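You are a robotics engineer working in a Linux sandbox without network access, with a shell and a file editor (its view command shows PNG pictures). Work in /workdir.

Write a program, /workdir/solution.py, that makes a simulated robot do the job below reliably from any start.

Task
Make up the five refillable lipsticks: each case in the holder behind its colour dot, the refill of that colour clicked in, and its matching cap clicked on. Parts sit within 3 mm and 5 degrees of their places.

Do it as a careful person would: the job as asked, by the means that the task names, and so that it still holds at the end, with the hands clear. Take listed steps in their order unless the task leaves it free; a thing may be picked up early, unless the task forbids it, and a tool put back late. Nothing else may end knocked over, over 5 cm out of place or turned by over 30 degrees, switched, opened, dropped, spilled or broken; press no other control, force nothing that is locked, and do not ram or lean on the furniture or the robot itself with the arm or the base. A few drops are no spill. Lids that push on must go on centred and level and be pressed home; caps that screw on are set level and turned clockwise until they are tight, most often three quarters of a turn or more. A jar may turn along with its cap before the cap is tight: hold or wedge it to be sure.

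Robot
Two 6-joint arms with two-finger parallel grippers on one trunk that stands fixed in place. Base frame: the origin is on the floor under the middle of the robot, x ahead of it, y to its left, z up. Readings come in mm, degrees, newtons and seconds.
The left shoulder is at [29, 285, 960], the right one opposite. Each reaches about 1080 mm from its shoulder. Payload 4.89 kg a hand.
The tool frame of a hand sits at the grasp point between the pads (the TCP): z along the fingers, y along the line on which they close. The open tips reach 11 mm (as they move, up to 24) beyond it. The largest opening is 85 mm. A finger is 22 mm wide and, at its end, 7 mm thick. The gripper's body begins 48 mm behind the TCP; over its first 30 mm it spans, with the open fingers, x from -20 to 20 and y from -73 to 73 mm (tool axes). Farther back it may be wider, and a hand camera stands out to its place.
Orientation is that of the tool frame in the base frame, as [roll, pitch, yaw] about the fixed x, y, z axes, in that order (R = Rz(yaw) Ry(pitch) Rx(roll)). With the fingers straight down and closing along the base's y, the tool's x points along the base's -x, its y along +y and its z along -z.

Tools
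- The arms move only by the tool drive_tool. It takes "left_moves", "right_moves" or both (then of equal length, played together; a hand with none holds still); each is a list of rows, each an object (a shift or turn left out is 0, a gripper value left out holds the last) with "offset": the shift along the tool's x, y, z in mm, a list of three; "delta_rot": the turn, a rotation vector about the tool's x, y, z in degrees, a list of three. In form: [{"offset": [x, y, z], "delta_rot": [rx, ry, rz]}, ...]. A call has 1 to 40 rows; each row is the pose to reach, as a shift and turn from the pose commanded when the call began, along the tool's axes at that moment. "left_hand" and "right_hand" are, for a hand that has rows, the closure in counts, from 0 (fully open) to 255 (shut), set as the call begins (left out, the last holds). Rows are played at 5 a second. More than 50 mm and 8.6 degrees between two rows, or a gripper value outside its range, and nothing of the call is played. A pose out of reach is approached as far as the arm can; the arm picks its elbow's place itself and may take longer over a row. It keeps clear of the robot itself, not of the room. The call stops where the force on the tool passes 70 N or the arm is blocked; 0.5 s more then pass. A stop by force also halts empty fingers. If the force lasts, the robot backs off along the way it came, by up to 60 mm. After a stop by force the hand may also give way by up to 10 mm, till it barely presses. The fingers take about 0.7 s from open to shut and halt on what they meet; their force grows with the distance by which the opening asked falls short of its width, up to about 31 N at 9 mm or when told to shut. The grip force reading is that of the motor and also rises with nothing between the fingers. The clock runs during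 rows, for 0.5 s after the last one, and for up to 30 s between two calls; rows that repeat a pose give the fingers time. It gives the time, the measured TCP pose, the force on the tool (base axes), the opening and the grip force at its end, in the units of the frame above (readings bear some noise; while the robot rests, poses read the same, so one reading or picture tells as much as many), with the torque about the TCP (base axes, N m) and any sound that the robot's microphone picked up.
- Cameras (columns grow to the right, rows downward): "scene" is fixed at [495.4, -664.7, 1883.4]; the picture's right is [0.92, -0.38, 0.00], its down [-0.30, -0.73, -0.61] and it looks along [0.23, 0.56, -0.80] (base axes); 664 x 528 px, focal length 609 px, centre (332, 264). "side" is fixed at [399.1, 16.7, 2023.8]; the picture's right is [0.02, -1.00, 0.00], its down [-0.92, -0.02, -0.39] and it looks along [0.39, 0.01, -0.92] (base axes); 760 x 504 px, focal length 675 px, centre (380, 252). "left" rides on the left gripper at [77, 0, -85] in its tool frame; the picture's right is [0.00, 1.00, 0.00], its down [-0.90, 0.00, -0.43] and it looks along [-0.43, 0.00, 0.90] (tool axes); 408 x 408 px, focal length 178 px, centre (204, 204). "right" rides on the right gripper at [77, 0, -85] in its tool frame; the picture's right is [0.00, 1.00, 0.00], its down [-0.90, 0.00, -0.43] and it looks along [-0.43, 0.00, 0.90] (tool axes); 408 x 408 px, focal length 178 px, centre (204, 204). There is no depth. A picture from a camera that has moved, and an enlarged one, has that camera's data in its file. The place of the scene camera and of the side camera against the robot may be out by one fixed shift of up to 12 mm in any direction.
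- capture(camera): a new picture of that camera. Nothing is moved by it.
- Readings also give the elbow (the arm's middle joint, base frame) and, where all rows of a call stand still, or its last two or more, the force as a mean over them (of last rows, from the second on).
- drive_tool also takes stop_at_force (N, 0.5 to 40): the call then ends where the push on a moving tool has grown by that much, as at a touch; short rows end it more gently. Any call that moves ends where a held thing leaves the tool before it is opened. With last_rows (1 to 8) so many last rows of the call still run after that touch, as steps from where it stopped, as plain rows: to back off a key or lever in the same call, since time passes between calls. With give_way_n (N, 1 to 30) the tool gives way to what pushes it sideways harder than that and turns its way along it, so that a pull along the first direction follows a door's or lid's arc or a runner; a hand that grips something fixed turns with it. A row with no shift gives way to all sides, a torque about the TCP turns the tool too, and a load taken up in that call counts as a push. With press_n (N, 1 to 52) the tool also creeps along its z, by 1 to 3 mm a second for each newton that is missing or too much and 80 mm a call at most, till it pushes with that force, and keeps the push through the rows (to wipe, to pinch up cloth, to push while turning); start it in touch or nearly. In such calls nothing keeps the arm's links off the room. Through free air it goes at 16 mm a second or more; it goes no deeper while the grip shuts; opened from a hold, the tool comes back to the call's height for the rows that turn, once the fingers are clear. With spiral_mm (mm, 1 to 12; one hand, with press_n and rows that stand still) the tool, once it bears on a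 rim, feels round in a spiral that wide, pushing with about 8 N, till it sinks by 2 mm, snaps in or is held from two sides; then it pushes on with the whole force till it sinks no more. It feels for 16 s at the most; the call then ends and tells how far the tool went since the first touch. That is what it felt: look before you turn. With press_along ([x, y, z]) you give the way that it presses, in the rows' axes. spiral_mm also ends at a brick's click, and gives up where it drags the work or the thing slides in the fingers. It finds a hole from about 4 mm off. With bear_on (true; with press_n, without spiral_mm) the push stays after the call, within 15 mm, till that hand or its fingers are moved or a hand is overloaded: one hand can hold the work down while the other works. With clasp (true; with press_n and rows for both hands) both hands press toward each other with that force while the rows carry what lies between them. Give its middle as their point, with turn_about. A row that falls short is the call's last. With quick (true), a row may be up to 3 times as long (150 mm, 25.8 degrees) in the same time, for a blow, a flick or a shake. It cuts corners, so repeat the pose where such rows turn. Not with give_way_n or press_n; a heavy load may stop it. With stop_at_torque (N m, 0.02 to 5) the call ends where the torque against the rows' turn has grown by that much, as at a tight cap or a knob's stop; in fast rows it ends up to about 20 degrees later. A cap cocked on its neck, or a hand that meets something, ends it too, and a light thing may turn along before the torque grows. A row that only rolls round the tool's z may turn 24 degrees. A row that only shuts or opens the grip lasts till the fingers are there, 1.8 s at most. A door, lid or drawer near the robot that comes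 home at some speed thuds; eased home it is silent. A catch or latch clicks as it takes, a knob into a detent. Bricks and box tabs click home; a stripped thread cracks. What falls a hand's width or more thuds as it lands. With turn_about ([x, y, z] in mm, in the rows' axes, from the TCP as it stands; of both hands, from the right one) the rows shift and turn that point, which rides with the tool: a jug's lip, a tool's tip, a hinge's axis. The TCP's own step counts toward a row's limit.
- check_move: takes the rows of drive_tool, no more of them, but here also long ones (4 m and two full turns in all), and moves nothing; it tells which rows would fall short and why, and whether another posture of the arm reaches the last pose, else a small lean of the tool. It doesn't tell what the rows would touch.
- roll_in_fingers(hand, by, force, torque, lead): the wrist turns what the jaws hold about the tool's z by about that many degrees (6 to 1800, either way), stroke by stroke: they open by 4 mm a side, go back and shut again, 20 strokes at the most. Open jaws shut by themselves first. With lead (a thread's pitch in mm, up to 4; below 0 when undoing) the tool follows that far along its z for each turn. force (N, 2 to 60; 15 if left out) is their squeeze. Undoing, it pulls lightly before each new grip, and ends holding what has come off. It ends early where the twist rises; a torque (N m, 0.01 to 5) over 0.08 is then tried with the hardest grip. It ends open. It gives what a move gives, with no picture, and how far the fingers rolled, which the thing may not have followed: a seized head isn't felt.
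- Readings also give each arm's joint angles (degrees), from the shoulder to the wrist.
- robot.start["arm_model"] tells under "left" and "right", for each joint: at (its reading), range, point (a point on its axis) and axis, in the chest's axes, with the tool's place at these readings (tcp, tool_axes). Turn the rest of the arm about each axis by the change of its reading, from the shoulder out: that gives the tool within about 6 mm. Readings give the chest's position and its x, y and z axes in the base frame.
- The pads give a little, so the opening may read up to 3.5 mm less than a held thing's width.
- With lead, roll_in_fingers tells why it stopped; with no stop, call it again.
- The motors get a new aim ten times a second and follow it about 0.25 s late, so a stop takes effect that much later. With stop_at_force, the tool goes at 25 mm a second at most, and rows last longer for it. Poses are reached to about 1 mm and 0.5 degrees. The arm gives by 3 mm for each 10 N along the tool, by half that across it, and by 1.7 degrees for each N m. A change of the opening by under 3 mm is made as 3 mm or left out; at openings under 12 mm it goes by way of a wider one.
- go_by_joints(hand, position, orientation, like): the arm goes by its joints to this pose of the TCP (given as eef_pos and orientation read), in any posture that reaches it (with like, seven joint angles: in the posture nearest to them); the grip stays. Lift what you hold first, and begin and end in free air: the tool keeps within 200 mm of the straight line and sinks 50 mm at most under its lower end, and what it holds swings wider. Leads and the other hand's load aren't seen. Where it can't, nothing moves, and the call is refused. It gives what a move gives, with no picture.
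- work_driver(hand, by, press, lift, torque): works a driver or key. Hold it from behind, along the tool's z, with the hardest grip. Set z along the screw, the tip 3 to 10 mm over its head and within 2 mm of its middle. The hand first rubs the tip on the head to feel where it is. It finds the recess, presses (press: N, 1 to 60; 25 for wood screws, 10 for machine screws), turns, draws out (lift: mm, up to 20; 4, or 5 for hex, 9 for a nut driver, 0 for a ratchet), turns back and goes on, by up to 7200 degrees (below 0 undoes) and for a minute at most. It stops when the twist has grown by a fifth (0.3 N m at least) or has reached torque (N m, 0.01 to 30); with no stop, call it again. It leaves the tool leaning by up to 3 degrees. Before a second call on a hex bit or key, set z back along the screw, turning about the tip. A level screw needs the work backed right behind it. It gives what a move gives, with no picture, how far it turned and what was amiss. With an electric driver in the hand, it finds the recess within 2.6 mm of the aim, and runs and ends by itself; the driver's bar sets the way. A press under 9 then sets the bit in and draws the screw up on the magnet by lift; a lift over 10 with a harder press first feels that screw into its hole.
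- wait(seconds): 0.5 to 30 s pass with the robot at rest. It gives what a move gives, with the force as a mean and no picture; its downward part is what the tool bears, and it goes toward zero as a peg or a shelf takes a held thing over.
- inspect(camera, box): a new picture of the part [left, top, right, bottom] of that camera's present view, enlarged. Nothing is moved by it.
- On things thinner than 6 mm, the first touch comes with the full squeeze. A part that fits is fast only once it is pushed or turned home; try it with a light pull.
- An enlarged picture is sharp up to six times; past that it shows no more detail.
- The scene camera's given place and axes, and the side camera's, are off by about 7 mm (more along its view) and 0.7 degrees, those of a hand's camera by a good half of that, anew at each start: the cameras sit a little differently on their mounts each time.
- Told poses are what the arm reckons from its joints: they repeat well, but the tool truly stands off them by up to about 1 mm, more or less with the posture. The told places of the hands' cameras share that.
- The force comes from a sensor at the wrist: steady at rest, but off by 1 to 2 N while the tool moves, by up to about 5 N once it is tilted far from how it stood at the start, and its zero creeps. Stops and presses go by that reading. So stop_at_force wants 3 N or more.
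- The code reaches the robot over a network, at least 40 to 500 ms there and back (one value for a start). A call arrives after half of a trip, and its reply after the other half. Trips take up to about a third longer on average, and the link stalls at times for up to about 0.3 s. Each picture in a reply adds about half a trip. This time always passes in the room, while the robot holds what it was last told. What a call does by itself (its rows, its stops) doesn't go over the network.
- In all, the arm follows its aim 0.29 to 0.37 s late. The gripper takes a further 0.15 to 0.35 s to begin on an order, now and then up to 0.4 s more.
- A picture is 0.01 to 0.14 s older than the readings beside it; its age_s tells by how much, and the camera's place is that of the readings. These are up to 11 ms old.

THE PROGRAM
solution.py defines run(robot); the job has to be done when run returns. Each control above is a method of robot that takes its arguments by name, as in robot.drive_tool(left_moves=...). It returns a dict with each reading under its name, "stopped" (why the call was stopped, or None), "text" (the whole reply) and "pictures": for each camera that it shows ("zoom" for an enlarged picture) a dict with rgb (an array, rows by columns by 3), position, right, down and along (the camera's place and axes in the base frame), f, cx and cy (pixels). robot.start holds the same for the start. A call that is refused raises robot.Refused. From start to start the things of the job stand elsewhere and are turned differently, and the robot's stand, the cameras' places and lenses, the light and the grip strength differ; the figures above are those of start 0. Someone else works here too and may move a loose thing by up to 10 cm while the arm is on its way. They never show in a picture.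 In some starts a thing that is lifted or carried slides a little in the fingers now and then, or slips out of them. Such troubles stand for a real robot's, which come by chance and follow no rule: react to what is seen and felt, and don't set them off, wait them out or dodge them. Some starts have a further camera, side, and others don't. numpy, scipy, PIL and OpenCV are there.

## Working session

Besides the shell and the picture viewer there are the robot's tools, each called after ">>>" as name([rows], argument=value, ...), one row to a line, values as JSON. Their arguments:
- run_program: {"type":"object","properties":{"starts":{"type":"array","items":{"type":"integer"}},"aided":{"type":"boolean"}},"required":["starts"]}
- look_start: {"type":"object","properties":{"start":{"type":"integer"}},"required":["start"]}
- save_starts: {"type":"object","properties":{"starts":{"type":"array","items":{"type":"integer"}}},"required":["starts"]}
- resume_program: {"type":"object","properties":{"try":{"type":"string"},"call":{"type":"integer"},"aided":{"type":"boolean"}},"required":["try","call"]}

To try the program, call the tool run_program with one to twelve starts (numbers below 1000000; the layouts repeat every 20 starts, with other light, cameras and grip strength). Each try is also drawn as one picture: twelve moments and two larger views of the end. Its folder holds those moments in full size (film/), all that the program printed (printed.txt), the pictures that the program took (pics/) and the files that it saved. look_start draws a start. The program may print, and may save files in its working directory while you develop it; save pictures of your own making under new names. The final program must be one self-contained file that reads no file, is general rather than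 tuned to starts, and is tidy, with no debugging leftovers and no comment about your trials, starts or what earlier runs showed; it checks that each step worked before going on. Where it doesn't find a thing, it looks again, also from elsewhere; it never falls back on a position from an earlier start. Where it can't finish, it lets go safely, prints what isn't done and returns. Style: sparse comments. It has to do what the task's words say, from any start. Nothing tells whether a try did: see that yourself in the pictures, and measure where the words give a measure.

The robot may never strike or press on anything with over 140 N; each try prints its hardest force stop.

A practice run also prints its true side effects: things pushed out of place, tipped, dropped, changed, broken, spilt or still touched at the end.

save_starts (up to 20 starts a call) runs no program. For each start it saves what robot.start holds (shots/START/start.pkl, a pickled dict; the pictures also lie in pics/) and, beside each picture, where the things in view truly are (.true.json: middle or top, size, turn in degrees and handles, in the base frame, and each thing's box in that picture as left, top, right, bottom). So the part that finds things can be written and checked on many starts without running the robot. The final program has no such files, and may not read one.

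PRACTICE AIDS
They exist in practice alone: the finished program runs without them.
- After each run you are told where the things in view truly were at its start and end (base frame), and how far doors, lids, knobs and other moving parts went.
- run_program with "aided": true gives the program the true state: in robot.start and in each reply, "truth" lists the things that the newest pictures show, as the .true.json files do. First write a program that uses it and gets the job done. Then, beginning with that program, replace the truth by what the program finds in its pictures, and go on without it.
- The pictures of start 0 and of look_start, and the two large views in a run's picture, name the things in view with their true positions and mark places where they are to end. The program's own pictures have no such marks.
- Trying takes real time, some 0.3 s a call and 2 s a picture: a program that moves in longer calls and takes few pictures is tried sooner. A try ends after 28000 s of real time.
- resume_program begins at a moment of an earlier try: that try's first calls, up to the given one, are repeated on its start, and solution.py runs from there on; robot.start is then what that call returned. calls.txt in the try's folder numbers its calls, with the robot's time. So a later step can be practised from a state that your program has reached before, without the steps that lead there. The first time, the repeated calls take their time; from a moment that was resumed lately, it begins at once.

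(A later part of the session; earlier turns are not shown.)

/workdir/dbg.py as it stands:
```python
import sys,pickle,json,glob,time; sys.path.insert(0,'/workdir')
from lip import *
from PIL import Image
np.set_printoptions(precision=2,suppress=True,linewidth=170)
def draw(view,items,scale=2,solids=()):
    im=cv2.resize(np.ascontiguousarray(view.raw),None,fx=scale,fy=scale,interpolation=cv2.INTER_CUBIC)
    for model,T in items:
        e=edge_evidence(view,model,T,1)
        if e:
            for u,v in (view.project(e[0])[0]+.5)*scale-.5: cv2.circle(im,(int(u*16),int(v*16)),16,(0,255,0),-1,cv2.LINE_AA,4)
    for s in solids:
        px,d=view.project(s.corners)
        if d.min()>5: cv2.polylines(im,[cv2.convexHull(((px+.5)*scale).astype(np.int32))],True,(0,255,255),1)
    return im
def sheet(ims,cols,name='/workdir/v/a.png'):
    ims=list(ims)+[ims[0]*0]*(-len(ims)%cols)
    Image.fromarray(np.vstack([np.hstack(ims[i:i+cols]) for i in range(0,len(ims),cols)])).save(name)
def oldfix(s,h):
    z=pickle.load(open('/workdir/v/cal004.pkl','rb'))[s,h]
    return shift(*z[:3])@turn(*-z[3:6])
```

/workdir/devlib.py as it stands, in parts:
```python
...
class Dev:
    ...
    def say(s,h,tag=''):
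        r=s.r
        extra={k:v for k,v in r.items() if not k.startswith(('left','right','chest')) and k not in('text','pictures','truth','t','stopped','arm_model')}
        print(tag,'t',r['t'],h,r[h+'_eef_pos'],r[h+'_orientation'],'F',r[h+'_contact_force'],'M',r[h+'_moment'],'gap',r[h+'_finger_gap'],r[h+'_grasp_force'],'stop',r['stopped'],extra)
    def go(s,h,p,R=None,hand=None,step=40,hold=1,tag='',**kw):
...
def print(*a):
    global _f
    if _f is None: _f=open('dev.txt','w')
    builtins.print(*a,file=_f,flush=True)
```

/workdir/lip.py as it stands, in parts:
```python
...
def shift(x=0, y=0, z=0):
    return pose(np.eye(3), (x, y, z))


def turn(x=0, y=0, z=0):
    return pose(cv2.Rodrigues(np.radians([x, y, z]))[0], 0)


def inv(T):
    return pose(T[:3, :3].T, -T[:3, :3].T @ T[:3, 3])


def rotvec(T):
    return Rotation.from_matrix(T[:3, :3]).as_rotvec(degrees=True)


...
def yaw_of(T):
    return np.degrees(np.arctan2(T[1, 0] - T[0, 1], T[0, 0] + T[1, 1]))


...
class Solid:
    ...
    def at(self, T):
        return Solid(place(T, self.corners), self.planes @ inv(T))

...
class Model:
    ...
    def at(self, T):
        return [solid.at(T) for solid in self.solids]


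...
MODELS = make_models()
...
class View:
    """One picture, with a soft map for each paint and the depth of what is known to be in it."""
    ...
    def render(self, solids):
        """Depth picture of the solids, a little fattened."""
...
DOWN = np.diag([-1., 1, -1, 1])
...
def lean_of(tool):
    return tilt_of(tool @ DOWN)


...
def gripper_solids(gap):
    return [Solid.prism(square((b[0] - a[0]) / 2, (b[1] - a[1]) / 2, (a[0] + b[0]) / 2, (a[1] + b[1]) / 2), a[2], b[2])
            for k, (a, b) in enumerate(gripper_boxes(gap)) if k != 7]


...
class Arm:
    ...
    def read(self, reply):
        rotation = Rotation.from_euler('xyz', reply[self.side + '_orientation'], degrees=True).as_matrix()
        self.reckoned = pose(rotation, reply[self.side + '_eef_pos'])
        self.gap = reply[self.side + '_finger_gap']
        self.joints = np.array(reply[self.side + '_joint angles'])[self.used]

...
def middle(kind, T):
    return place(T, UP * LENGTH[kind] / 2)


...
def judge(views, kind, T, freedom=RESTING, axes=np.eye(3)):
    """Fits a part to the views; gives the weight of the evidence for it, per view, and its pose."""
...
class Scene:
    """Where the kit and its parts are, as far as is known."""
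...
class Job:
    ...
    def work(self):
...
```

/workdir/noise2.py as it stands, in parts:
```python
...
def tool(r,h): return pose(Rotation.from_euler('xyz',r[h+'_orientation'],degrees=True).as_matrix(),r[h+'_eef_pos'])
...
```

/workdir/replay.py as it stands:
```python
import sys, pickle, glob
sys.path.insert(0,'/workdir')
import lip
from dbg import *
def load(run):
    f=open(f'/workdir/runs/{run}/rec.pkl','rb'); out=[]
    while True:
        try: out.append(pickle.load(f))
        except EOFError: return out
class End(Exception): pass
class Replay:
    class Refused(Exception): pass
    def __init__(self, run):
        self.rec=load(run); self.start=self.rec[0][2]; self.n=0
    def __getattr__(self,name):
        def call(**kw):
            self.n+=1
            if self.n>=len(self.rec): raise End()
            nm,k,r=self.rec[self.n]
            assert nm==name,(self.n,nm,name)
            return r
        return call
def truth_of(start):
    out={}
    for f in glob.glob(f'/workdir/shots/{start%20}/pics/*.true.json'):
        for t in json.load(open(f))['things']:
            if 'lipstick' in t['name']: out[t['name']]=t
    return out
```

```bash
cd /workdir && grep -v TRUE runs/013_start1/dev.txt | grep -v -E "drive_tool|opened|holder" | cut -c1-130 | sed -n 13,150p
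```

```text
[46 92s] found pink cap [797.6 361.6 794.8] 0 -1.41 1.77
[46 92s] found purple cap [797.3 415.6 794.9] 0 -0.88 2.35
[46 92s] found orange cap [797.8 253.5 794.6] 0 -1.55 1.96
[46 92s] found red cap [797.4 199.4 794.9] 0 -1.28 1.81
[46 92s] found brown cap [797.7 307.5 794.6] 0 -0.96 0.78
[46 92s] MOVE red case left lean 0 0 yaw -13 0 to [763. 132. 782.] 0
[48 97s] refind red case 50.43 [ 0.27 -0.37 -0.27] [-0.02 -0.06  0.48]
[51 106s] gripped red case 22.8 [-0.05 -0.36 -0.05]
[54 112s] track red case 69.25 [-0.73 -0.6   0.35] [-0.25 -0.35  0.18]
[56 116s] lowered case 12.06 [ 0.98 -0.15]
[57 135s] spiral case -0.84 [-2.32 -2.05]
[61 141s] refind red case 48.68 [-1.58 -2.84 -2.56] [-0.85 -0.71 -0.26]
[61 141s] PRINT Trouble: the red case is not in its seat
[68 153s] found pink case [717.7 199.3 786.7] 0 -1.93 2.09
[68 153s] found purple case [717.5 253.3 786.9] 0 -0.93 1.01
[68 153s] found red case [759.3 130.1 798.4] 0 -0.71 0.63
[68 153s] found red cap [797.9 199.4 794.6] 0 -1.12 1.4
[68 153s] found orange cap [797.3 253.3 795.1] 0 -1.75 1.96
[68 153s] MOVE red case left lean 0 0 yaw 1 0 to [763. 132. 782.] 0
[70 159s] refind red case 50.66 [ 0.43 -0.36 -0.1 ] [-0.01  0.01 -0.9 ]
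[73 168s] gripped red case 23.2 [-0.31  0.15  0.38]
[77 174s] refind red case 46.89 [-2.9  -2.31 -1.36] [0.29 0.59 0.15]
[77 174s] PRINT Trouble: the red case is not in its seat
[84 186s] found pink case [717.7 199.2 787. ] 0 -2.13 2.29
[84 186s] found purple case [717.5 253.2 787.3] 0 -0.86 0.95
[84 186s] found red case [759.4 129.6 798.6] 0 -0.61 -0.01
[84 186s] found red cap [797.7 199.3 794.8] 0 -1.05 1.38
[84 186s] found orange cap [797.2 253.2 795.4] 0 -1.59 1.82
[84 186s] MOVE red case left lean 0 0 yaw 2 0 to [763. 132. 782.] 0
[86 192s] refind red case 44.93 [ 0.47 -0.31 -0.1 ] [-0.03  0.02 -2.24]
[89 201s] gripped red case 23.2 [0.34 0.11 0.76]
[92 205s] track red case 68.32 [-0.46 -0.47  0.5 ] [-0.57 -0.55  0.1 ]
[94 209s] lowered case 13.09 [0.6  0.13]
[95 218s] spiral case -0.81 [-0.7  -1.47]
[99 223s] refind red case -14.8 [-0.73 -3.19 -1.52] [ 0.56  0.31 -0.45]
[99 223s] PRINT Trouble: the red case is not in its seat
[106 235s] found pink case [717.7 199.2 786.7] 0 -1.7 1.89
[106 235s] found purple case [717.5 253.3 786.9] 0 -0.69 0.79
[106 235s] found red case [757.8 128.6 798.5] 0 -0.6 0.45
[106 235s] found red cap [797.8 199.3 794.6] 0 -1.04 1.4
[106 235s] found orange cap [797.3 253.2 795.2] 0 -1.53 1.64
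[106 235s] MOVE red case left lean 0 0 yaw 2 0 to [763. 132. 782.] 0
[108 241s] refind red case 44.81 [ 0.42 -0.11 -0.11] [-0.02  0.02 -1.62]
[111 251s] gripped red case 22.8 [ 0.02 -0.07 -0.01]
[114 254s] track red case 68.62 [-1.03 -0.89  0.35] [ 0.32 -0.77  0.19]
[118 260s] track red case 68.89 [-0.06  0.05  0.1 ] [-0.09 -0.01  0.11]
[120 266s] lowered case -0.92 [0.53 0.24]
[124 271s] refind red case 50.91 [ 0.44 -2.23 -0.92] [-2.88  0.31 -0.5 ]
[124 271s] MOVE pink case left lean 0 0 yaw -5 1 to [758.  82. 782.] 0
[126 274s] refind pink case 55.77 [ 0.33  0.06 -0.22] [ 0.   -0.01 -0.25]
[129 283s] gripped pink case 23.2 [-0.04  0.34  1.11]
[132 288s] track pink case 66.65 [-0.59 -0.58  0.45] [-0.31 -0.18  0.11]
[134 292s] lowered case 13.96 [-0.57  0.16]
[135 297s] spiral case -0.84 [0.73 0.26]
[139 303s] refind pink case 52.15 [ 1.38 -0.42 -1.48] [-0.48 -0.6  -0.24]
[139 303s] MOVE orange case left lean 0 0 yaw 2 1 to [759.  36. 782.] 0
[141 306s] refind orange case 56.7 [ 0.12 -0.22 -0.24] [-0.   -0.03  0.65]
[144 316s] gripped orange case 23.2 [-0.3  -0.04  0.55]
[147 322s] track orange case 67.37 [-1.05 -0.85  0.89] [ 0.28 -0.53  0.3 ]
[149 328s] lowered case -0.88 [ 0.97 -0.67]
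[153 334s] refind orange case 54.55 [ 2.07 -1.49 -2.35] [-1.39 -1.65 -0.41]
[153 334s] PRINT Trouble: the orange case is not in its seat
[160 345s] found orange case [758.6  35.8 798.5] 0 -0.54 -0.46
[160 345s] found pink refill [ 780.3 -128.9  802.6] 0 -0.87 0.58
[160 345s] found red cap [797.3 199.2 795.4] 0 -1.38 1.87
[160 345s] MOVE orange case left lean 0 0 yaw 2 1 to [759.  36. 782.] 0
[162 352s] refind orange case 50.96 [ 0.36 -0.19 -0.06] [-0.01  0.   -1.46]
[165 362s] gripped orange case 23.2 [0.22 0.11 0.59]
[169 367s] refind orange case 54.84 [ 0.55 -0.93 -0.85] [-0.16 -0.46 -0.61]
[169 367s] MOVE purple case left lean 0 0 yaw 9 1 to [760. -10. 782.] 0
[171 370s] refind purple case 45.87 [ 0.22  0.02 -0.29] [-0.01 -0.11  0.24]
[174 380s] gripped purple case 23.2 [0.48 0.14 0.36]
[177 386s] track purple case 61.55 [-0.97 -0.78  0.88] [ 0.2  -0.09 -0.08]
[179 390s] lowered case 12.65 [0.53 0.07]
[180 400s] spiral case -0.95 [-0.37 -0.83]
[184 406s] refind purple case 53.3 [-0.16 -0.99 -1.58] [-1.05 -1.03 -0.84]
[184 406s] MOVE brown case left lean 0 0 yaw 15 1 to [760. -56. 782.] 0
[186 409s] refind brown case 52.83 [-0.02 -0.03 -0.22] [ 0.04 -0.11  0.64]
[189 419s] gripped brown case 0.0 [0.07 0.05 0.53]
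[190 421s] PRINT Trouble: the brown case was not gripped
[197 432s] found brown case [689.  270.3 786.9] 0 -1.53 0.73
[197 432s] found pink cap [797.2 361.7 794.9] 0 -1.47 1.75
[197 432s] found purple cap [797.  415.7 794.8] 0 -0.98 2.34
[197 432s] found orange cap [797.2 253.9 794.8] 0 -1.32 1.31
[197 432s] found brown cap [797.3 307.8 794.8] 0 -1.08 0.66
[197 432s] MOVE brown case left lean 0 0 yaw 14 1 to [760. -56. 782.] 0
[199 438s] refind brown case 44.4 [ 0.35 -0.26 -0.22] [ 0.03 -0.1  -0.23]
[202 447s] gripped brown case 22.8 [0.35 0.38 0.03]
[205 453s] track brown case 59.19 [-1.51 -0.72  1.12] [ 0.13 -0.29 -0.07]
[207 458s] lowered case 11.48 [ 0.96 -0.07]
[208 467s] spiral case -1.42 [1.66 0.53]
[212 472s] refind brown case 48.3 [-0.01 -0.97 -1.4 ] [-1.25 -1.61 -1.02]
[212 472s] MOVE red refill right lean 0 0 yaw 14 14 to [757. 128. 794.] 0
[215 480s] refind red refill 37.32 [-0.05  0.19  0.02] [ 0.    0.   -2.19]
[218 489s] gripped red refill 16.0 [-0.14 -0.05 -0.31]
[221 496s] track red refill 37.31 [ 1.58 -0.4  -3.18] [-0.39 -0.78 -0.02]
[223 502s] lowered refill 4.48 [ 0.03 -0.25]
[224 520s] spiral refill 3.78 [-2.47 -1.65]
[225 522s] pressed 15 snap [-0.1  0.4 -1.2]
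[228 526s] refind red refill 33.79 [ 0.86 -0.44  1.7 ] [ 0.23 -0.28  0.02]
[228 526s] MOVE pink refill right lean 0 0 yaw 12 12 to [758.  82. 794.] 0
[230 530s] refind pink refill 39.64 [-0.46  0.18  0.02] [-0.01 -0.01 -1.77]
[233 540s] gripped pink refill 15.6 [0.15 0.1  0.31]
[236 544s] track pink refill 41.21 [ 2.01 -0.38 -4.11] [-0.4  -0.73 -0.02]
[238 551s] lowered refill 5.61 [-0.24 -0.22]
[239 568s] spiral refill 4.61 [-1.64 -1.92]
[242 572s] track pink refill 41.59 [-0.18 -0.22 -0.75] [ 0.28 -0.46 -0.02]
[244 578s] lowered refill 5.09 [-0.33  0.3 ]
[245 587s] spiral refill 4.79 [-0.73 -3.5 ]
[248 590s] track pink refill 40.63 [ 0.67  0.12 -0.62] [-0.16  0.65 -0.03]
[250 594s] lowered refill 24.7 [0.29 0.51]
[251 598s] spiral refill 5.7 [-0.41  0.81]
[252 600s] PRINT Trouble: the pink refill did not go in
[264 625s] found pink refill [696.4 191.  802.7] 0 -1.59 1.76
[264 625s] found orange cap [797.5 253.4 794.8] 0 -1.52 1.84
[264 625s] found red cap [797.3 199.5 794.8] 0 -1.41 1.89
[264 625s] found brown cap [797.3 307.5 794.8] 0 -1.36 0.74
[264 625s] MOVE pink refill left lean 0 0 yaw -4 -4 to [758.  82. 794.] 0
[266 631s] refind pink refill 36.17 [ 0.04 -0.09  0.04] [0.05 0.01 1.32]
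[269 640s] gripped pink refill 15.6 [ 0.19  0.05 -0.05]
[272 645s] track pink refill 38.36 [-1.71 -0.53  3.7 ] [-0.2   1.03  0.05]
[274 652s] lowered refill -2.32 [0.98 0.53]
[275 654s] pressed 15 snap [ 0.7 -0.3 -1.9]
[278 658s] refind pink refill 32.73 [ 0.41 -1.87  1.28] [ 0.19 -0.68  0.32]
[278 658s] MOVE orange refill right lean 0 0 yaw 13 13 to [759.  36. 794.] 0
[281 665s] refind orange refill 36.42 [-0.13  0.13  0.02] [ 0.03  0.   -1.13]
[284 675s] gripped orange refill 15.6 [0.18 0.3  0.31]
[287 681s] track orange refill 44.15 [ 1.68 -0.63 -3.92] [-0.01 -0.86 -0.05]
[289 687s] lowered refill 5.05 [-0.35  0.29]
[290 705s] spiral refill 4.15 [-2.25 -0.71]
[293 709s] track orange refill 39.25 [-1.58 -0.06 -0.75] [ 0.09 -2.66 -0.05]
[295 715s] lowered refill 5.03 [-0.28  0.12]
[296 724s] spiral refill 4.83 [-0.48 -4.28]
[299 726s] track orange refill 43.28 [ 1.58  0.17 -0.41] [-0.31  2.33 -0.02]
[303 733s] track orange refill 41.23 [ 0.27 -0.05 -0.59] [ 0.08 -0.17 -0.05]
[305 739s] lowered refill 6.13 [-0.78  0.41]
[306 757s] spiral refill 5.13 [-3.68 -0.89]
[307 758s] PRINT Trouble: the orange refill did not go in
```

```bash
cd /workdir && grep -E "PRINT|TRUE brown lipstick case|lined" runs/013_start1/dev.txt | cut -c1-110 | tail -n +7 | head -60; echo; grep -E "PRINT" runs/013_start0/dev.txt | cut -c1-200; echo; grep -E "PRINT" runs/013_start10/dev.txt | cut -c1-200
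```

```text
[190 421s] PRINT Trouble: the brown case was not gripped
[203 448s]       TRUE brown lipstick case [689.0, 270.0, 811.0] -77.0 0
[204 453s]       TRUE brown lipstick case [758.0, -56.0, 834.0] -89.0 0
[206 455s]       TRUE brown lipstick case [757.0, -56.0, 821.0] -89.0 1
[207 458s]       TRUE brown lipstick case [757.0, -56.0, 811.0] -89.0 1
[208 467s]       TRUE brown lipstick case [758.0, -56.0, 798.0] -90.0 1
[252 600s] PRINT Trouble: the pink refill did not go in
[307 758s] PRINT Trouble: the orange refill did not go in
[367 924s]       TRUE brown lipstick case [757.0, -63.0, 812.0] -89.0 6
[368 925s]       TRUE brown lipstick case [756.0, -57.0, 804.0] -90.0 45
[370 927s]       TRUE brown lipstick case [757.0, -57.0, 804.0] -90.0 50
[372 930s] PRINT Trouble: the brown refill did not go in
[399 987s]       TRUE brown lipstick case [757.0, -58.0, 804.0] -90.0 57
[407 996s] PRINT Trouble: the brown refill could not be lined up
[429 1062s]       TRUE brown lipstick case [756.0, -57.0, 805.0] -91.0 73
[430 1064s]       TRUE brown lipstick case [757.0, -58.0, 804.0] -90.0 60
[439 1092s]       TRUE brown lipstick case [756.0, -57.0, 805.0] -90.0 74
[440 1094s]       TRUE brown lipstick case [756.0, -57.0, 804.0] -90.0 59
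[445 1118s]       TRUE brown lipstick case [756.0, -57.0, 805.0] -90.0 73
[446 1120s]       TRUE brown lipstick case [756.0, -57.0, 804.0] -90.0 58
[446 1120s] PRINT Trouble: the brown refill did not go in
[472 1173s] PRINT Trouble: the brown refill could not be lined up
[494 1240s]       TRUE brown lipstick case [756.0, -56.0, 806.0] -90.0 73
[495 1242s]       TRUE brown lipstick case [756.0, -57.0, 804.0] -90.0 62
[512 1298s]       TRUE brown lipstick case [756.0, -57.0, 805.0] -90.0 67
[513 1299s]       TRUE brown lipstick case [756.0, -57.0, 804.0] -90.0 59
[513 1299s] PRINT Trouble: the brown refill did not go in
[539 1371s]       TRUE brown lipstick case [756.0, -56.0, 805.0] -90.0 71
[540 1373s]       TRUE brown lipstick case [756.0, -56.0, 804.0] -90.0 59
[545 1397s]       TRUE brown lipstick case [756.0, -55.0, 805.0] -90.0 71
[546 1398s]       TRUE brown lipstick case [755.0, -56.0, 804.0] -90.0 58
[553 1425s]       TRUE brown lipstick case [755.0, -55.0, 806.0] -91.0 76
[554 1426s]       TRUE brown lipstick case [756.0, -56.0, 804.0] -90.0 59
[554 1426s] PRINT Trouble: the brown refill did not go in
[576 1494s]       TRUE brown lipstick case [756.0, -55.0, 805.0] -90.0 69
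[577 1495s]       TRUE brown lipstick case [756.0, -56.0, 804.0] -90.0 62
[582 1518s]       TRUE brown lipstick case [755.0, -55.0, 805.0] -90.0 68
[583 1520s]       TRUE brown lipstick case [755.0, -55.0, 804.0] -90.0 61
[588 1544s]       TRUE brown lipstick case [755.0, -54.0, 806.0] -90.0 73
[589 1546s]       TRUE brown lipstick case [756.0, -55.0, 804.0] -90.0 57
[589 1546s] PRINT Trouble: the brown refill did not go in
[611 1613s]       TRUE brown lipstick case [755.0, -54.0, 806.0] -90.0 76
[612 1614s]       TRUE brown lipstick case [755.0, -55.0, 804.0] -90.0 61
[617 1638s]       TRUE brown lipstick case [755.0, -55.0, 805.0] -90.0 68
[618 1640s]       TRUE brown lipstick case [755.0, -55.0, 804.0] -90.0 62
[623 1663s]       TRUE brown lipstick case [755.0, -55.0, 804.0] -90.0 67
[624 1665s]       TRUE brown lipstick case [755.0, -55.0, 804.0] -90.0 60
[624 1665s] PRINT Trouble: the brown refill did not go in
[671 1774s] PRINT Trouble: the orange cap is not in its seat
[795 2037s] PRINT Trouble: the brown case was not gripped
[811 2079s] PRINT Trouble: the brown case is no longer where it was
[825 2112s] PRINT Trouble: no way was found to take the remaining parts
[919 2349s] PRINT Trouble: the red cap is not in its seat
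[947 2406s] PRINT Trouble: the red cap is not in its seat
[964 2443s] PRINT Trouble: the red cap is not in its seat
[981 2480s] PRINT Trouble: the red cap is not in its seat
[989 2494s] PRINT Not done: the brown case is not fitted; the orange refill is not fitted; the brown refill is

[106 216s] PRINT Trouble: the purple case is not in its seat
[186 391s] PRINT Trouble: the pink refill did not go in
[214 462s] PRINT Trouble: the pink refill is not in its seat
[234 503s] PRINT Trouble: the pink refill is not in its seat
[254 545s] PRINT Trouble: the pink refill is not in its seat
[274 586s] PRINT Trouble: the pink refill is not in its seat
[294 627s] PRINT Trouble: the pink refill is not in its seat
[314 668s] PRINT Trouble: the pink refill is not in its seat
[334 710s] PRINT Trouble: the pink refill is not in its seat
[385 806s] PRINT Trouble: the brown refill is not in its seat
[414 857s] PRINT Trouble: the brown refill is not in its seat
[432 890s] PRINT Trouble: the brown refill is not in its seat
[450 923s] PRINT Trouble: the brown refill is not in its seat
[468 956s] PRINT Trouble: the brown refill is not in its seat
[497 1007s] PRINT Trouble: the brown refill is not in its seat
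[527 1071s] PRINT Trouble: no way was found to take the remaining parts
[533 1089s] PRINT Trouble: no way was found to take the remaining parts
[542 1116s] PRINT Not done: the pink refill is not fitted; the brown refill is not fitted; the pink cap is not fitted; the purple cap is not fitted; the brown cap is not fitted

[162 387s] PRINT Trouble: the pink refill did not go in
[181 425s] PRINT Trouble: the pink refill could not be lined up
[810 1721s] PRINT Not done: the red refill is not fitted; the orange refill is not fitted; the purple refill is not fitted; the red cap is not fitted; the orange cap is not fitted; the purple cap is n
```

```bash
cd /workdir && awk -F'[][ ]' '$2>=352 && $2<=372' runs/013_start1/dev.txt | cut -c1-150; echo ----; awk -F'[][ ]' '$2>=140 && $2<=182' runs/013_start10/dev.txt | cut -c1-150; echo; grep -v TRUE runs/013_start10/dev.txt | tail -22 | cut -c1-150
```

```text
[354 867s] gripped brown refill 15.6 [-0.26 -0.2   0.21]
[355 869s]       TRUE brown lipstick refill [735.0, -178.0, 845.0] -90.0 1
[356 871s]       TRUE brown lipstick refill [757.0, -61.0, 870.0] -90.0 1
[357 871s] track brown refill 17.69 [ 1.86 -0.22 -4.03] [-0.59 -0.85  0.01]
[357 871s] holder [ 0.23  0.31 -0.01] -0.01 0.66 198 0.99
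[358 873s]       TRUE brown lipstick refill [759.0, -60.0, 850.0] -90.0 1
[359 877s]      drive_tool STOP stopped in row 15 (right hand): touch  
[359 877s]       TRUE brown lipstick refill [760.0, -60.0, 827.0] -90.0 1
[359 877s] lowered refill 4.83 [-0.08  0.38]
[360 895s] spiral refill 4.03 [-2.18 -0.42]
[361 896s]       TRUE brown lipstick refill [758.0, -60.0, 862.0] -89.0 2
[362 898s]       TRUE brown lipstick refill [759.0, -60.0, 866.0] -89.0 3
[363 898s] track brown refill 23.66 [ 1.37 -0.55 -1.03] [ 0.72  1.6  -0.03]
[363 898s] holder [-0.6   0.94 -0.32] -0.14 0.67 192 1.0
[364 901s]       TRUE brown lipstick refill [760.0, -59.0, 849.0] -88.0 1
[365 904s]      drive_tool STOP stopped in row 15 (right hand): touch  
[365 904s]       TRUE brown lipstick refill [759.0, -59.0, 827.0] -89.0 2
[365 904s] lowered refill 5.84 [-0.33 -0.24]
[366 922s] spiral refill 4.84 [-1.13 -2.34]
[367 924s]       TRUE brown lipstick case [757.0, -63.0, 812.0] -89.0 6
[367 924s]       TRUE brown lipstick refill [758.0, -63.0, 862.0] -88.0 1
[368 925s]       TRUE brown lipstick case [756.0, -57.0, 804.0] -90.0 45
[368 925s]       TRUE brown lipstick refill [760.0, -60.0, 866.0] -88.0 1
[369 925s] track brown refill 13.61 [-0.45  0.02 -0.78] [-0.06 -0.96 -0.04]
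[369 925s] holder [-0.49 -0.06 -0.02] -0.3 0.61 209 1.0
[370 927s]       TRUE brown lipstick case [757.0, -57.0, 804.0] -90.0 50
[370 927s]       TRUE brown lipstick refill [760.0, -59.0, 856.0] -88.0 1
[371 929s]      drive_tool STOP stopped in row 4 (right hand): touch t 
[371 929s] lowered refill 34.61 [0.73 1.67]
[372 930s]       TRUE brown lipstick refill [759.0, -59.0, 865.0] -88.0 1
[372 930s] PRINT Trouble: the brown refill did not go in
----
[140 296s] refind pink refill 34.72 [-0.2  -0.44  0.01] [ 0.   -0.01 -1.23]
[143 305s] gripped pink refill 16.0 [ 0.54 -0.29  0.6 ]
[144 307s]       TRUE pink lipstick refill [879.0, -280.0, 844.0] -90.0 1
[145 310s]       TRUE pink lipstick refill [862.0, -64.0, 869.0] -90.0 1
[146 310s] track pink refill 33.0 [ 1.04 -0.1  -3.99] [-0.67 -1.38  0.  ]
[146 310s] holder [-0.31 -0.04  0.35] -0.11 0.68 275 1.0
[147 312s]       TRUE pink lipstick refill [864.0, -64.0, 851.0] -90.0 1
[148 316s]      drive_tool STOP stopped in row 15 (right hand): touch  
[148 316s]       TRUE pink lipstick refill [863.0, -64.0, 827.0] -90.0 2
[148 316s] lowered refill 4.65 [ 0.18 -0.11]
[149 333s] spiral refill 4.05 [-1.02 -1.01]
[150 334s]       TRUE pink lipstick refill [863.0, -66.0, 862.0] -88.0 1
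[151 336s]       TRUE pink lipstick refill [864.0, -65.0, 866.0] -89.0 1
[152 336s] track pink refill 25.77 [-1.43 -0.41 -0.4 ] [ 0.37 -2.26 -0.03]
[152 336s] holder [-0.51 -1.93  0.16] -0.24 0.65 267 0.99
[153 338s]       TRUE pink lipstick refill [863.0, -65.0, 850.0] -89.0 1
[154 342s]      drive_tool STOP stopped in row 16 (right hand): touch  
[154 342s]       TRUE pink lipstick refill [863.0, -66.0, 827.0] -89.0 1
[154 342s] lowered refill 4.91 [-0.08  0.18]
[155 359s] spiral refill 4.31 [-1.18  1.08]
[156 360s]       TRUE pink lipstick refill [862.0, -65.0, 862.0] -88.0 1
[157 363s]       TRUE pink lipstick refill [864.0, -64.0, 866.0] -88.0 2
[158 363s] track pink refill 27.21 [-1.37 -0.16 -0.27] [ 0.16 -2.25 -0.03]
[158 363s] holder [-0.66 -1.17  0.25] -0.14 0.62 256 0.99
[159 364s]       TRUE pink lipstick refill [863.0, -65.0, 850.0] -88.0 1
[160 368s]      drive_tool STOP stopped in row 15 (right hand): touch  
[160 368s]       TRUE pink lipstick refill [863.0, -65.0, 827.0] -88.0 1
[160 368s] lowered refill 4.65 [-0.14  0.26]
[161 386s] spiral refill 4.15 [-1.14  0.06]
[162 387s]       TRUE pink lipstick refill [863.0, -66.0, 861.0] -87.0 1
[162 387s] PRINT Trouble: the pink refill did not go in
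[163 390s]       TRUE pink lipstick refill [796.0, -80.0, 823.0] -85.0 2
[164 393s]      drive_tool STOP stopped in row 14 (right hand): touch  
[164 393s]       TRUE pink lipstick refill [796.0, -80.0, 802.0] -85.0 2
[165 395s] opened [-0.09 -0.02  0.01]
[173 407s] found pink refill [797.8 -80.5 800.3] 0 -1.59 1.64
[173 407s] found red cap [897.1  48.1 793.1] 0 -1.34 1.76
[173 407s] MOVE pink refill right lean 0 0 yaw 4 4 to [862. -65. 792.] 0
[175 412s] refind pink refill 40.39 [-0.5  -0.19  0.03] [-0.02 -0.02 -0.71]
[178 421s] gripped pink refill 16.0 [ 0.27 -0.63  0.08]
[179 422s]       TRUE pink lipstick refill [797.0, -81.0, 826.0] -85.0 1
[180 425s]       TRUE pink lipstick refill [862.0, -64.0, 870.0] -85.0 1
[181 425s] track pink refill 26.89 [-3.89 -0.7  -0.06] [-0.3  -4.37 -0.  ]
[181 425s] holder [-0.52 -0.56  0.24] -0.14 0.65 286 1.0
[181 425s] PRINT Trouble: the pink refill could not be lined up
[182 428s]       TRUE pink lipstick refill [792.0, -80.0, 827.0] -90.0 5

[704 1494s] found purple cap [ 864.9 -158.   838.9] 0 -1.05 2.53
[750 1592s] found red cap [864.6 -20.8 839.1] 0 -1.2 1.7
[750 1592s] found purple cap [ 864.7 -158.1  838.6] 0 -0.84 2.18
[750 1592s] found orange cap [ 864.2 -112.6  838.9] 0 -0.64 0.85
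[756 1607s] found red cap [865.2 -20.2 838.7] 0 -1.04 1.41
[756 1607s] found orange cap [ 864.3 -112.5  839. ] 0 -0.71 0.54
[756 1607s] found purple cap [ 864.3 -158.1  838.9] 0 -0.13 2.11
[762 1618s] found red cap [865.2 -20.3 838.7] 0 -0.75 1.04
[762 1618s] found orange cap [ 864.7 -112.7  838.9] 0 -1.07 0.99
[762 1618s] found purple cap [ 864.8 -158.   839. ] 0 -0.96 2.47
[802 1707s] holder [-0.18 -0.07  0.47] 0.02 0.81 404 0.89
[804 1709s] refind red case 30.16 [ 0.52 -0.33  0.05] [0.68 0.41 2.23]
[804 1709s] refind pink cap 66.47 [ 3.    0.22 -2.14] [-0.07 -0.83 -0.61]
[804 1709s] refind orange case 26.78 [ 0.06 -0.59  1.56] [ 0.71  0.42 -1.74]
[804 1709s] refind purple case 27.46 [-0.62  0.93  1.88] [-0.02  0.79 -0.63]
[804 1709s] refind brown cap 61.5 [ 3.35 -1.69 -2.52] [-0.39 -1.6  -0.41]
[806 1712s] refind pink cap 61.96 [ 2.45  1.94 -1.82] [ 0.96 -0.97 -1.18]
[806 1712s] refind brown cap 67.35 [ 2.47  0.18 -2.73] [ 0.39 -1.19  0.09]
[808 1716s] refind pink cap 65.21 [ 1.07  0.01 -0.41] [-0.01 -0.56 -0.45]
[808 1716s] refind brown cap 50.19 [ 1.56 -2.89 -1.95] [-1.17 -0.13  0.92]
[810 1721s] PRINT Not done: the red refill is not fitted; the orange refill is not fitted; the purple refill is not fitted; the red cap is not fitted;
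[810 1721s] END real 4887.63 cpu 112.43
```

```bash
cd /workdir && cat > ex.py <<'EOF'
# replays a recorded run with the code of that run and collects the views that went into track/refind/locate_holder
import sys,pickle,importlib.util,copy
from replay import *
run=sys.argv[1]; last=int(sys.argv[2])
R=Replay(run); R.rec=R.rec[:last]
out=[]
def slim(v):
    return dict(raw=v.raw,f=v.f,centre=v.centre,camera=v.camera,told=v.told,tool=v.tool)
job=lip.Job(R)
ot=lip.Scene.track
def track(self,view,part,hold):
    r=ot(self,view,part,hold); arm=[a for a in job.arms if a.load is part][0]
    out.append(dict(what='track',n=R.n,part=(part.kind,part.colour),hold=hold.copy(),got=r,view=slim(view),cast=arm.cast,gap=arm.gap,side=arm.side,holder=self.holder.copy(),fix=arm.fix,mount=arm.mount,
        parts={k:p.pose for k,p in self.parts.items()}))
    return r
lip.Scene.track=track
try: job.work()
except (End,AssertionError) as e: print('end',R.n,e)
pickle.dump(out,open(f'v/track_{run}.pkl','wb')); print(len(out))
EOF
(python3 ex.py 013_start1 400 & python3 ex.py 013_start17 400; wait; python3 ex.py 013_start0 400 & python3 ex.py 013_start10 400; wait) 2>&1 | grep -v Trouble
```

```text
17
end 400 
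26
end 400 
17
end 400 
27
```

```bash
cd /workdir && cat >> dbg.py <<'EOF'
def revive(e,key='view'):
    d=e[key]; t=d['told']
    v=View(dict(rgb=d['raw'],f=d['f'],cx=d['centre'][0]+.5,cy=d['centre'][1]+.5,right=t[:3,0],down=t[:3,1],along=t[:3,2],position=t[:3,3]),e['cast'])
    v.camera=d['camera']; v.tool=d['tool']
    v.fingers=v.depth=v.render([s.at(v.tool) for s in gripper_solids(round(e['gap']))])
    return v
EOF
cat > t3.py <<'EOF'
from dbg import *
E=pickle.load(open('v/track_013_start1.pkl','rb'))
es=[[e for e in E if e['part'][0]==k][i] for k,i in (('case',1),('refill',1))]
ims=[]
for e in es:
    v=revive(e); print(e['n'],e['part'],v.raw.shape,v.f)
    ims+= [draw(v,[(MODELS[e['part'][0]],v.tool@e['hold'])],1)]
sheet(ims,2)
EOF
python3 t3.py
```

```text
92 ('case', 'red') (408, 408, 3) 550.2
236 ('refill', 'pink') (408, 408, 3) 515.0
```

View /workdir/v/a.png

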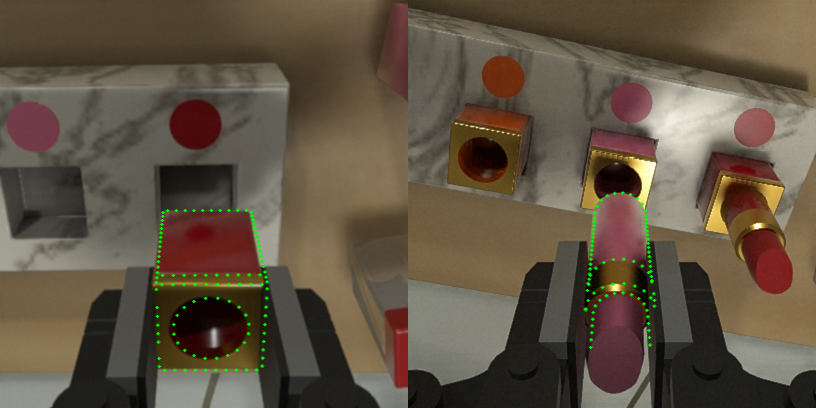

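```bash
cd /workdir && cat > t4.py <<'EOF'
from replay import *
import re
for run in ('013_start17','013_start1','013_start0','013_start10'):
    rec=load(run)
    E={e['n']:e for e in pickle.load(open(f'v/track_{run}.pkl','rb'))}
    L=open(f'runs/{run}/dev.txt').read().splitlines()
    for i,l in enumerate(L):
        m=re.match(r'\[(\d+) .*lowered case (\S+) \[(.*)\]',l)
        if not m or int(m[1])>330: continue
        n=int(m[1]); e=E.get(n-2)
        if e is None: continue
        s=e['side']; r,p=rec[n][2],rec[n-1][2]
        dF=np.subtract(r[s+'_contact_force'],p[s+'_contact_force']); dM=np.subtract(r[s+'_moment'],p[s+'_moment'])
        R=e['view']['tool'][:3,:3]
        d=R@(e['got']-e['hold'])[:3,3]
        sp=[x for x in L[i:i+5] if 'spiral' in x]
        print(run[4:],n,'short %5.1f'%float(m[2]),'err',np.fromstring(m[3],sep=' '),'trk',d[:2],'F',dF,'M',dM*1000,sp[0].split('case')[1] if sp else '')
print(rec[n][2]['text'][:900])
EOF
python3 t4.py
```

```text
start17 56 short  -1.4 err [ 0.23 -0.25] trk [ 0.74 -0.64] F [ 3.1 -0.5  1.1] M [ 100. -120.  -20.] 
start17 70 short  -1.4 err [ 0.27 -0.55] trk [ 0.15 -0.73] F [ 2.3 -1.1  2.1] M [ -50. -110.  -40.] 
start17 84 short  13.1 err [0.01 0.03] trk [ 0.64 -0.72] F [ 0.7 -0.3  0.8] M [ 40. -80. -30.]  -1.36 [ 0.91 -0.37]
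start17 99 short  -0.7 err [0.52 0.19] trk [ 1.   -0.63] F [2.5 0.3 1.6] M [  90. -130.  -20.] 
start17 113 short  13.2 err [-0.13  0.2 ] trk [ 1.83 -1.01] F [1.  0.1 0.7] M [ 10. 100.   0.]  -1.74 [1.17 0.4 ]
start1 56 short  12.1 err [ 0.98 -0.15] trk [ 0.73 -0.6 ] F [ 0.5  0.  -1. ] M [-10. -40. -10.]  -0.84 [-2.32 -2.05]
start1 94 short  13.1 err [0.6  0.13] trk [ 0.46 -0.47] F [ 1.7 -1.  -0.1] M [-60. -90.   0.]  -0.81 [-0.7  -1.47]
start1 120 short  -0.9 err [0.53 0.24] trk [0.06 0.06] F [2.6 0.7 2.8] M [  60. -100.  -60.] 
start1 134 short  14.0 err [-0.57  0.16] trk [ 0.6  -0.56] F [-0.1  0.1  1.1] M [-30.   0.  30.]  -0.84 [0.73 0.26]
start1 149 short  -0.9 err [ 0.97 -0.67] trk [ 1.06 -0.84] F [ 3.5 -0.5  2.5] M [ -20. -190.  -20.] 
start1 179 short  12.7 err [0.53 0.07] trk [ 0.99 -0.76] F [ 0.3  0.1 -0.9] M [-30.  30. -30.]  -0.95 [-0.37 -0.83]
start1 207 short  11.5 err [ 0.96 -0.07] trk [ 1.52 -0.7 ] F [ 0.9  0.3 -0.7] M [-80.  30. -20.]  -1.42 [1.66 0.53]
start0 57 short  -0.6 err [ 0.76 -0.15] trk [ 0.8  -0.35] F [-0.2  0.3 -0.3] M [-10. -60.   0.] 
start0 71 short  -0.3 err [ 0.5  -0.02] trk [ 0.58 -0.5 ] F [ 1.1 -0.2 -1.1] M [30. 50.  0.] 
start0 85 short  13.7 err [0.07 0.14] trk [ 1.56 -0.4 ] F [ 0.1 -0.3  0.7] M [60. 10.  0.]  -1.2 [1.07 0.44]
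start0 101 short  13.9 err [-0.18 -0.19] trk [1.05 1.05] F [0.5 0.4 0.7] M [-40. -70.  30.] 
start0 127 short   0.0 err [ 0.42 -0.32] trk [0.09 0.03] F [-0.2 -0.5  4.3] M [ 40.  40. -20.] 
start0 142 short  -1.2 err [ 0.71 -0.02] trk [ 1.34 -0.4 ] F [ 3.6 -0.1  1.3] M [  70. -120.  -30.] 
start10 57 short  13.6 err [-0.35 -0.47] trk [0.84 0.27] F [-0.2 -0.2  1.6] M [ 10. -20. -10.]  -1.08 [ 0.75 -0.37]
start10 73 short  -1.0 err [0.81 0.15] trk [ 0.73 -0.9 ] F [-0.5 -0.2  2.6] M [-30. -80.   0.] 
start10 88 short  13.2 err [1.2  0.17] trk [ 0.63 -0.02] F [ 1.  -0.5  0.4] M [40. 60.  0.]  -0.87 [1.2  0.17]
start10 104 short  -0.8 err [1.09 0.21] trk [ 2.21 -0.86] F [2.4 0.  1.7] M [   0. -130.   20.] 
start10 118 short  13.7 err [-0.26 -0.12] trk [ 2.57 -0.83] F [0.  0.  1.7] M [ 30.   0. -10.]  -1.17 [ 1.94 -0.22]
t: 250.1
left_eef_pos: [480.2, 421.5, 1040.6]
left_orientation: [179.9, -0.1, 179.9]
left_contact_force: [-1.2, -0.3, 0.1]
left_moment: [0.04, -0.17, -0.02]
left_finger_gap: 35.2
left_grasp_force: 0.0
left_joint angles: [-18.7, -11.1, 0.0, 115.0, 103.9, 90.1, -18.8]
left_elbow: [-15.0, 387.2, 1377.0]
right_eef_pos: [850.8, -202.1, 839.9]
right_orientation: [179.7, 19.1, 179.6]
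right_contact_force: [-0.2, 0.4, 1.8]
right_moment: [-0.04, -0.04, 0.0]
right_finger_gap: 22.8
right_grasp_force: 37.8
right_joint angles: [6.6, 46.7, 0.0, 76.5, 142.2, 92.0, 6.6]
right_elbow: [367.0, -378.0, 1251.0]
right joints allow a turn about the tool's z of: [160.0, -180.0]
chest position: [0.1, -0.0, 959.9]
chest axes: [[1.0, 0.0, 0.0], [0.0, 1.0, 0.0], [0.0, 0.0, 1.0]]
stopped in row 7 (right hand): the force on the tool changed by as much as was asked; the commanded pose now lies on the row's line, as far
```

```bash
cd /workdir && cat > t5.py <<'EOF'
from dbg import *
import sys
for run in sys.argv[1:]:
    E=pickle.load(open(f'v/track_013_start{run}.pkl','rb')); last=None
    for e in E:
        if last is not None and np.allclose(e['hold'],last,atol=1e-6): last=e['got']; continue
        last=e['got']
        v=revive(e); kind=e['part'][0]; T0=v.tool@e['hold']; axes=turn(z=yaw_of(v.tool@DOWN))[:3,:3]
        m0,A=judge([v],kind,T0,(.15,.7,.15,.3,.3,.3),axes)
        m1,B=judge([v],kind,A,(.2,.7,3,.4,4,.4),axes)
        d=lambda T:np.r_[axes.T@(middle(kind,T)-middle(kind,T0)),(axes.T@rotvec(T@inv(T0)))[1]]
        ms=[judge([v],kind,shift(z=z)@T0,(.15,.7,.15,.3,.3,.3),axes)[0] for z in (-3,-1.5,1.5,3)]
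        print(run,e['n'],kind[:3],e['side'][0],'lean %2.0f'%lean_of(v.tool),'m0 %3.0f m1 %3.0f'%(m0,m1),d(B).round(1),np.round(ms).astype(int))
EOF
python3 t5.py 17 1 0 10
```

```text
17 54 cas l lean  0 m0  53 m1  64 [ 0.1 -0.7 -0.6 -0.7] [  2  58 -13  16]
17 68 cas l lean  0 m0  46 m1  64 [-0.1 -0.8 -0.9 -0.1] [11 66 11 22]
17 82 cas l lean  0 m0  53 m1  61 [ 0.1 -0.8 -0.7 -0.6] [-3 61 21  9]
17 97 cas l lean  0 m0  49 m1  58 [ 0.4 -0.7 -0.3 -0.6] [ 10  39   6 -12]
17 111 cas l lean 10 m0  49 m1  50 [ 0.3 -0.8 -0.1 -0.9] [12 11 -1 -1]
17 127 ref r lean 28 m0  39 m1  48 [ 0.3 -0.7  0.5 -1.3] [10 28 38 14]
17 144 ref l lean 20 m0  40 m1  45 [ 0.2 -0.8 -0.1 -0.8] [-2 11 12  9]
17 160 ref r lean 20 m0  41 m1  49 [ 0.2 -0.6  0.1 -0.6] [ 2 16 13  8]
17 175 ref r lean 10 m0  26 m1  32 [ 0.2 -0.5 -0.  -1. ] [ 7  1 11 -9]
17 190 ref r lean 10 m0  20 m1  29 [ 0.3 -0.6  0.1 -0.8] [-3 -2  7  9]
17 206 cap l lean  0 m0  44 m1  45 [ 0.2 -0.7 -0.1 -0.4] [-22 -17  -2 -20]
17 220 cap l lean  0 m0  39 m1  42 [ 0.3 -0.7 -0.1 -0.4] [-15  -9  -2 -16]
17 234 cap l lean  1 m0  40 m1  43 [ 0.1 -0.8 -0.3 -0.1] [-16   2  -4 -18]
17 248 cap l lean  0 m0  29 m1  46 [-0.2 -0.7 -0.7 -0.1] [-21  41  -8   2]
17 262 cap l lean  0 m0  10 m1  25 [-0.2 -0.8 -0.6  0.5] [-18  13 -17 -26]
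17 274 cap l lean 45 m0 -10 m1  16 [ 0.3 -0.4 -0.2 -2.4] [ -6   8 -28 -28]
17 287 cap r lean 10 m0  24 m1  27 [ 0.3 -0.6 -0.1 -0.9] [-20 -17  -9 -13]
1 54 cas l lean  0 m0  62 m1  67 [ 0.4 -0.7  0.  -0.4] [ 27  -2  41 -17]
1 92 cas l lean  0 m0  59 m1  67 [ 0.1 -0.7 -0.2 -0.6] [17 50 40  7]
1 114 cas l lean  0 m0  57 m1  65 [ 0.5 -0.8  0.1 -0.9] [ 19 -13  34 -33]
1 132 cas l lean  0 m0  60 m1  65 [ 0.3 -0.7 -0.1 -0.3] [32 34 39 17]
1 147 cas l lean  0 m0  52 m1  61 [ 0.4 -0.8 -0.2 -0.7] [ 22  26  18 -10]
1 177 cas l lean  0 m0  52 m1  56 [ 0.4 -0.8 -0.1 -0.4] [ 16  12  29 -26]
1 205 cas l lean  0 m0  42 m1  49 [ 0.6 -0.8  0.1 -0.6] [ 10 -16  30 -33]
1 221 ref r lean  0 m0  27 m1  32 [-0.1 -0.8  0.2  0.2] [-6 12 10  6]
1 236 ref r lean  0 m0  23 m1  29 [-0.1 -0.7  0.5  0.4] [ 4  8 18  3]
1 272 ref l lean  0 m0  31 m1  33 [ 0.  -0.7 -0.1  0.1] [-15   4   0  -5]
1 287 ref r lean  0 m0  31 m1  34 [ 0.  -0.6  0.5  0.2] [20 14 30 25]
1 327 ref l lean  0 m0  27 m1  28 [ 0.  -0.7  0.2  0.1] [-5 -1  3 -6]
1 343 ref r lean  0 m0  27 m1  30 [-0.1 -0.8 -0.1  0.3] [-6  3 -5 -3]
1 357 ref r lean  0 m0   8 m1   9 [-0.1 -0.5  0.5  0.2] [ 1 -1  5 -1]
1 392 ref l lean  0 m0  10 m1   9 [ 0.  -0.9 -0.  -0. ] [-11   4  -9 -19]
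0 55 cas l lean  0 m0  61 m1  67 [ 0.3 -0.4 -0.2 -0.6] [32 42 39 10]
0 69 cas l lean  0 m0  66 m1  69 [ 0.3 -0.4  0.   0.1] [ 33  15  53 -14]
0 83 cas l lean  0 m0  47 m1  57 [ 0.6 -0.4  0.1 -0.6] [ 29 -17  35 -50]
0 99 cas r lean 10 m0  63 m1  69 [ 0.3  1.   0.1 -0.9] [27  6 14 14]
0 121 cas r lean  0 m0  62 m1  68 [ 0.2  0.9 -0.2 -0.3] [29 48 13  6]
0 140 cas l lean 10 m0  50 m1  55 [ 0.4 -0.4  0.1 -0.6] [ 24   4   9 -17]
0 155 ref r lean  0 m0  24 m1  37 [ 0.1  0.9 -0.2 -0.3] [-5 -3  6  4]
0 170 ref r lean  0 m0  22 m1  30 [ 0.1  0.9  0.  -0.3] [-8  5  7 -2]
0 206 ref l lean  0 m0  33 m1  37 [ 0.1 -0.3  0.4  0.2] [18  6 30 10]
0 344 ref r lean  0 m0  26 m1  35 [-0.   1.1 -0.3 -0.2] [-18   3  -6   7]
0 359 ref r lean  0 m0  24 m1  20 [ 0.   0.7  0.2 -0.1] [  5   3   3 -10]
0 378 ref r lean  0 m0  21 m1  21 [-0.1  1.  -0.1  0.1] [1 7 4 1]
10 55 cas l lean 10 m0  66 m1  69 [ 0.2  0.3 -0.2 -0.6] [31 45  4 23]
10 71 cas r lean  0 m0  61 m1  66 [ 0.3 -0.8 -0.1 -0.3] [29 41 40 -2]
10 86 cas l lean 20 m0  68 m1  71 [ 0.1  0.2 -0.1 -0.2] [17 30  4 10]
10 102 cas r lean 10 m0  52 m1  55 [ 0.5 -0.8  0.2 -0.5] [ 23 -16  11 -40]
10 116 cas r lean 20 m0  51 m1  57 [ 0.2 -0.8  0.4  0.4] [  1 -11  24 -33]
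10 131 ref r lean 10 m0   0 m1  32 [ 0.2 -0.9  0.8 -0.7] [-22  -3  11 -13]
10 146 ref r lean  0 m0  -1 m1  23 [ 0.1 -0.4  0.9 -0.5] [ -7 -10  11   3]
10 181 ref r lean  0 m0  19 m1  19 [ 0.1 -0.2  0.3 -0.1] [  0  -6  10 -11]
10 200 ref r lean  0 m0  23 m1  32 [ 0.1 -0.6  0.5 -0. ] [ 1 -8 19  3]
10 215 ref r lean  0 m0  -2 m1  27 [ 0.1 -0.5  0.8 -0.4] [-1 -4 15  7]
10 230 ref r lean  0 m0  22 m1  26 [ 0.1 -0.7  0.4 -0.1] [ -4 -11  20   7]
10 249 ref r lean  0 m0   6 m1  12 [ 0.1 -0.7  0.3  0.2] [  0 -10   5   2]
10 265 cap l lean 10 m0  42 m1  43 [ 0.2  0.3  0.2 -0.3] [-4  7  0 -6]
10 279 cap l lean  0 m0  40 m1  50 [ 0.4  0.3  0.3 -1.1] [-15  12  15  -2]
10 292 cap r lean  0 m0  34 m1  42 [ 0.4 -0.6  0.3 -0.8] [-24 -13  -9 -16]
10 307 cap l lean 10 m0  19 m1  24 [ 0.3  0.2  0.4 -1. ] [-26 -11   7 -14]
10 320 cap r lean  0 m0  15 m1  19 [ 0.3 -0.7  0.2 -0.9] [-14  -2   0  -7]
10 335 cap l lean  0 m0  18 m1  41 [0.3 0.3 0.9 1.8] [ 4 14 31 29]
10 347 cap l lean 45 m0  23 m1  38 [ 0.5 -0.1 -0.7 -1.1] [-11  15   6   7]
10 362 cap r lean 10 m0  30 m1  38 [ 0.4 -0.7  0.6 -1.2] [-18 -15 -10 -20]
10 377 cap l lean 45 m0   7 m1   8 [-0.   0.2  0.1  0.1] [-11  -4 -11 -14]
10 389 cap l lean 45 m0   2 m1  33 [ 0.4  0.4  1.4 -2. ] [-2 -4 19  1]
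```

```bash
cd /workdir && cat > t3.py <<'EOF'
from dbg import *
ims=[]
for run,n in ((1,357),(10,249),(10,377),(17,274),(10,307),(1,287)):
    e=[e for e in pickle.load(open(f'v/track_013_start{run}.pkl','rb')) if e['n']==n][0]
    v=revive(e); kind=e['part'][0]
    m,T=judge([v],kind,v.tool@e['hold'],(.2,.7,3,.4,4,.4),turn(z=yaw_of(v.tool@DOWN))[:3,:3])
    ims+= [draw(v,[(MODELS[kind],T)],1)]
sheet(ims,3)
EOF
python3 t3.py
```

```text
(no output)
```

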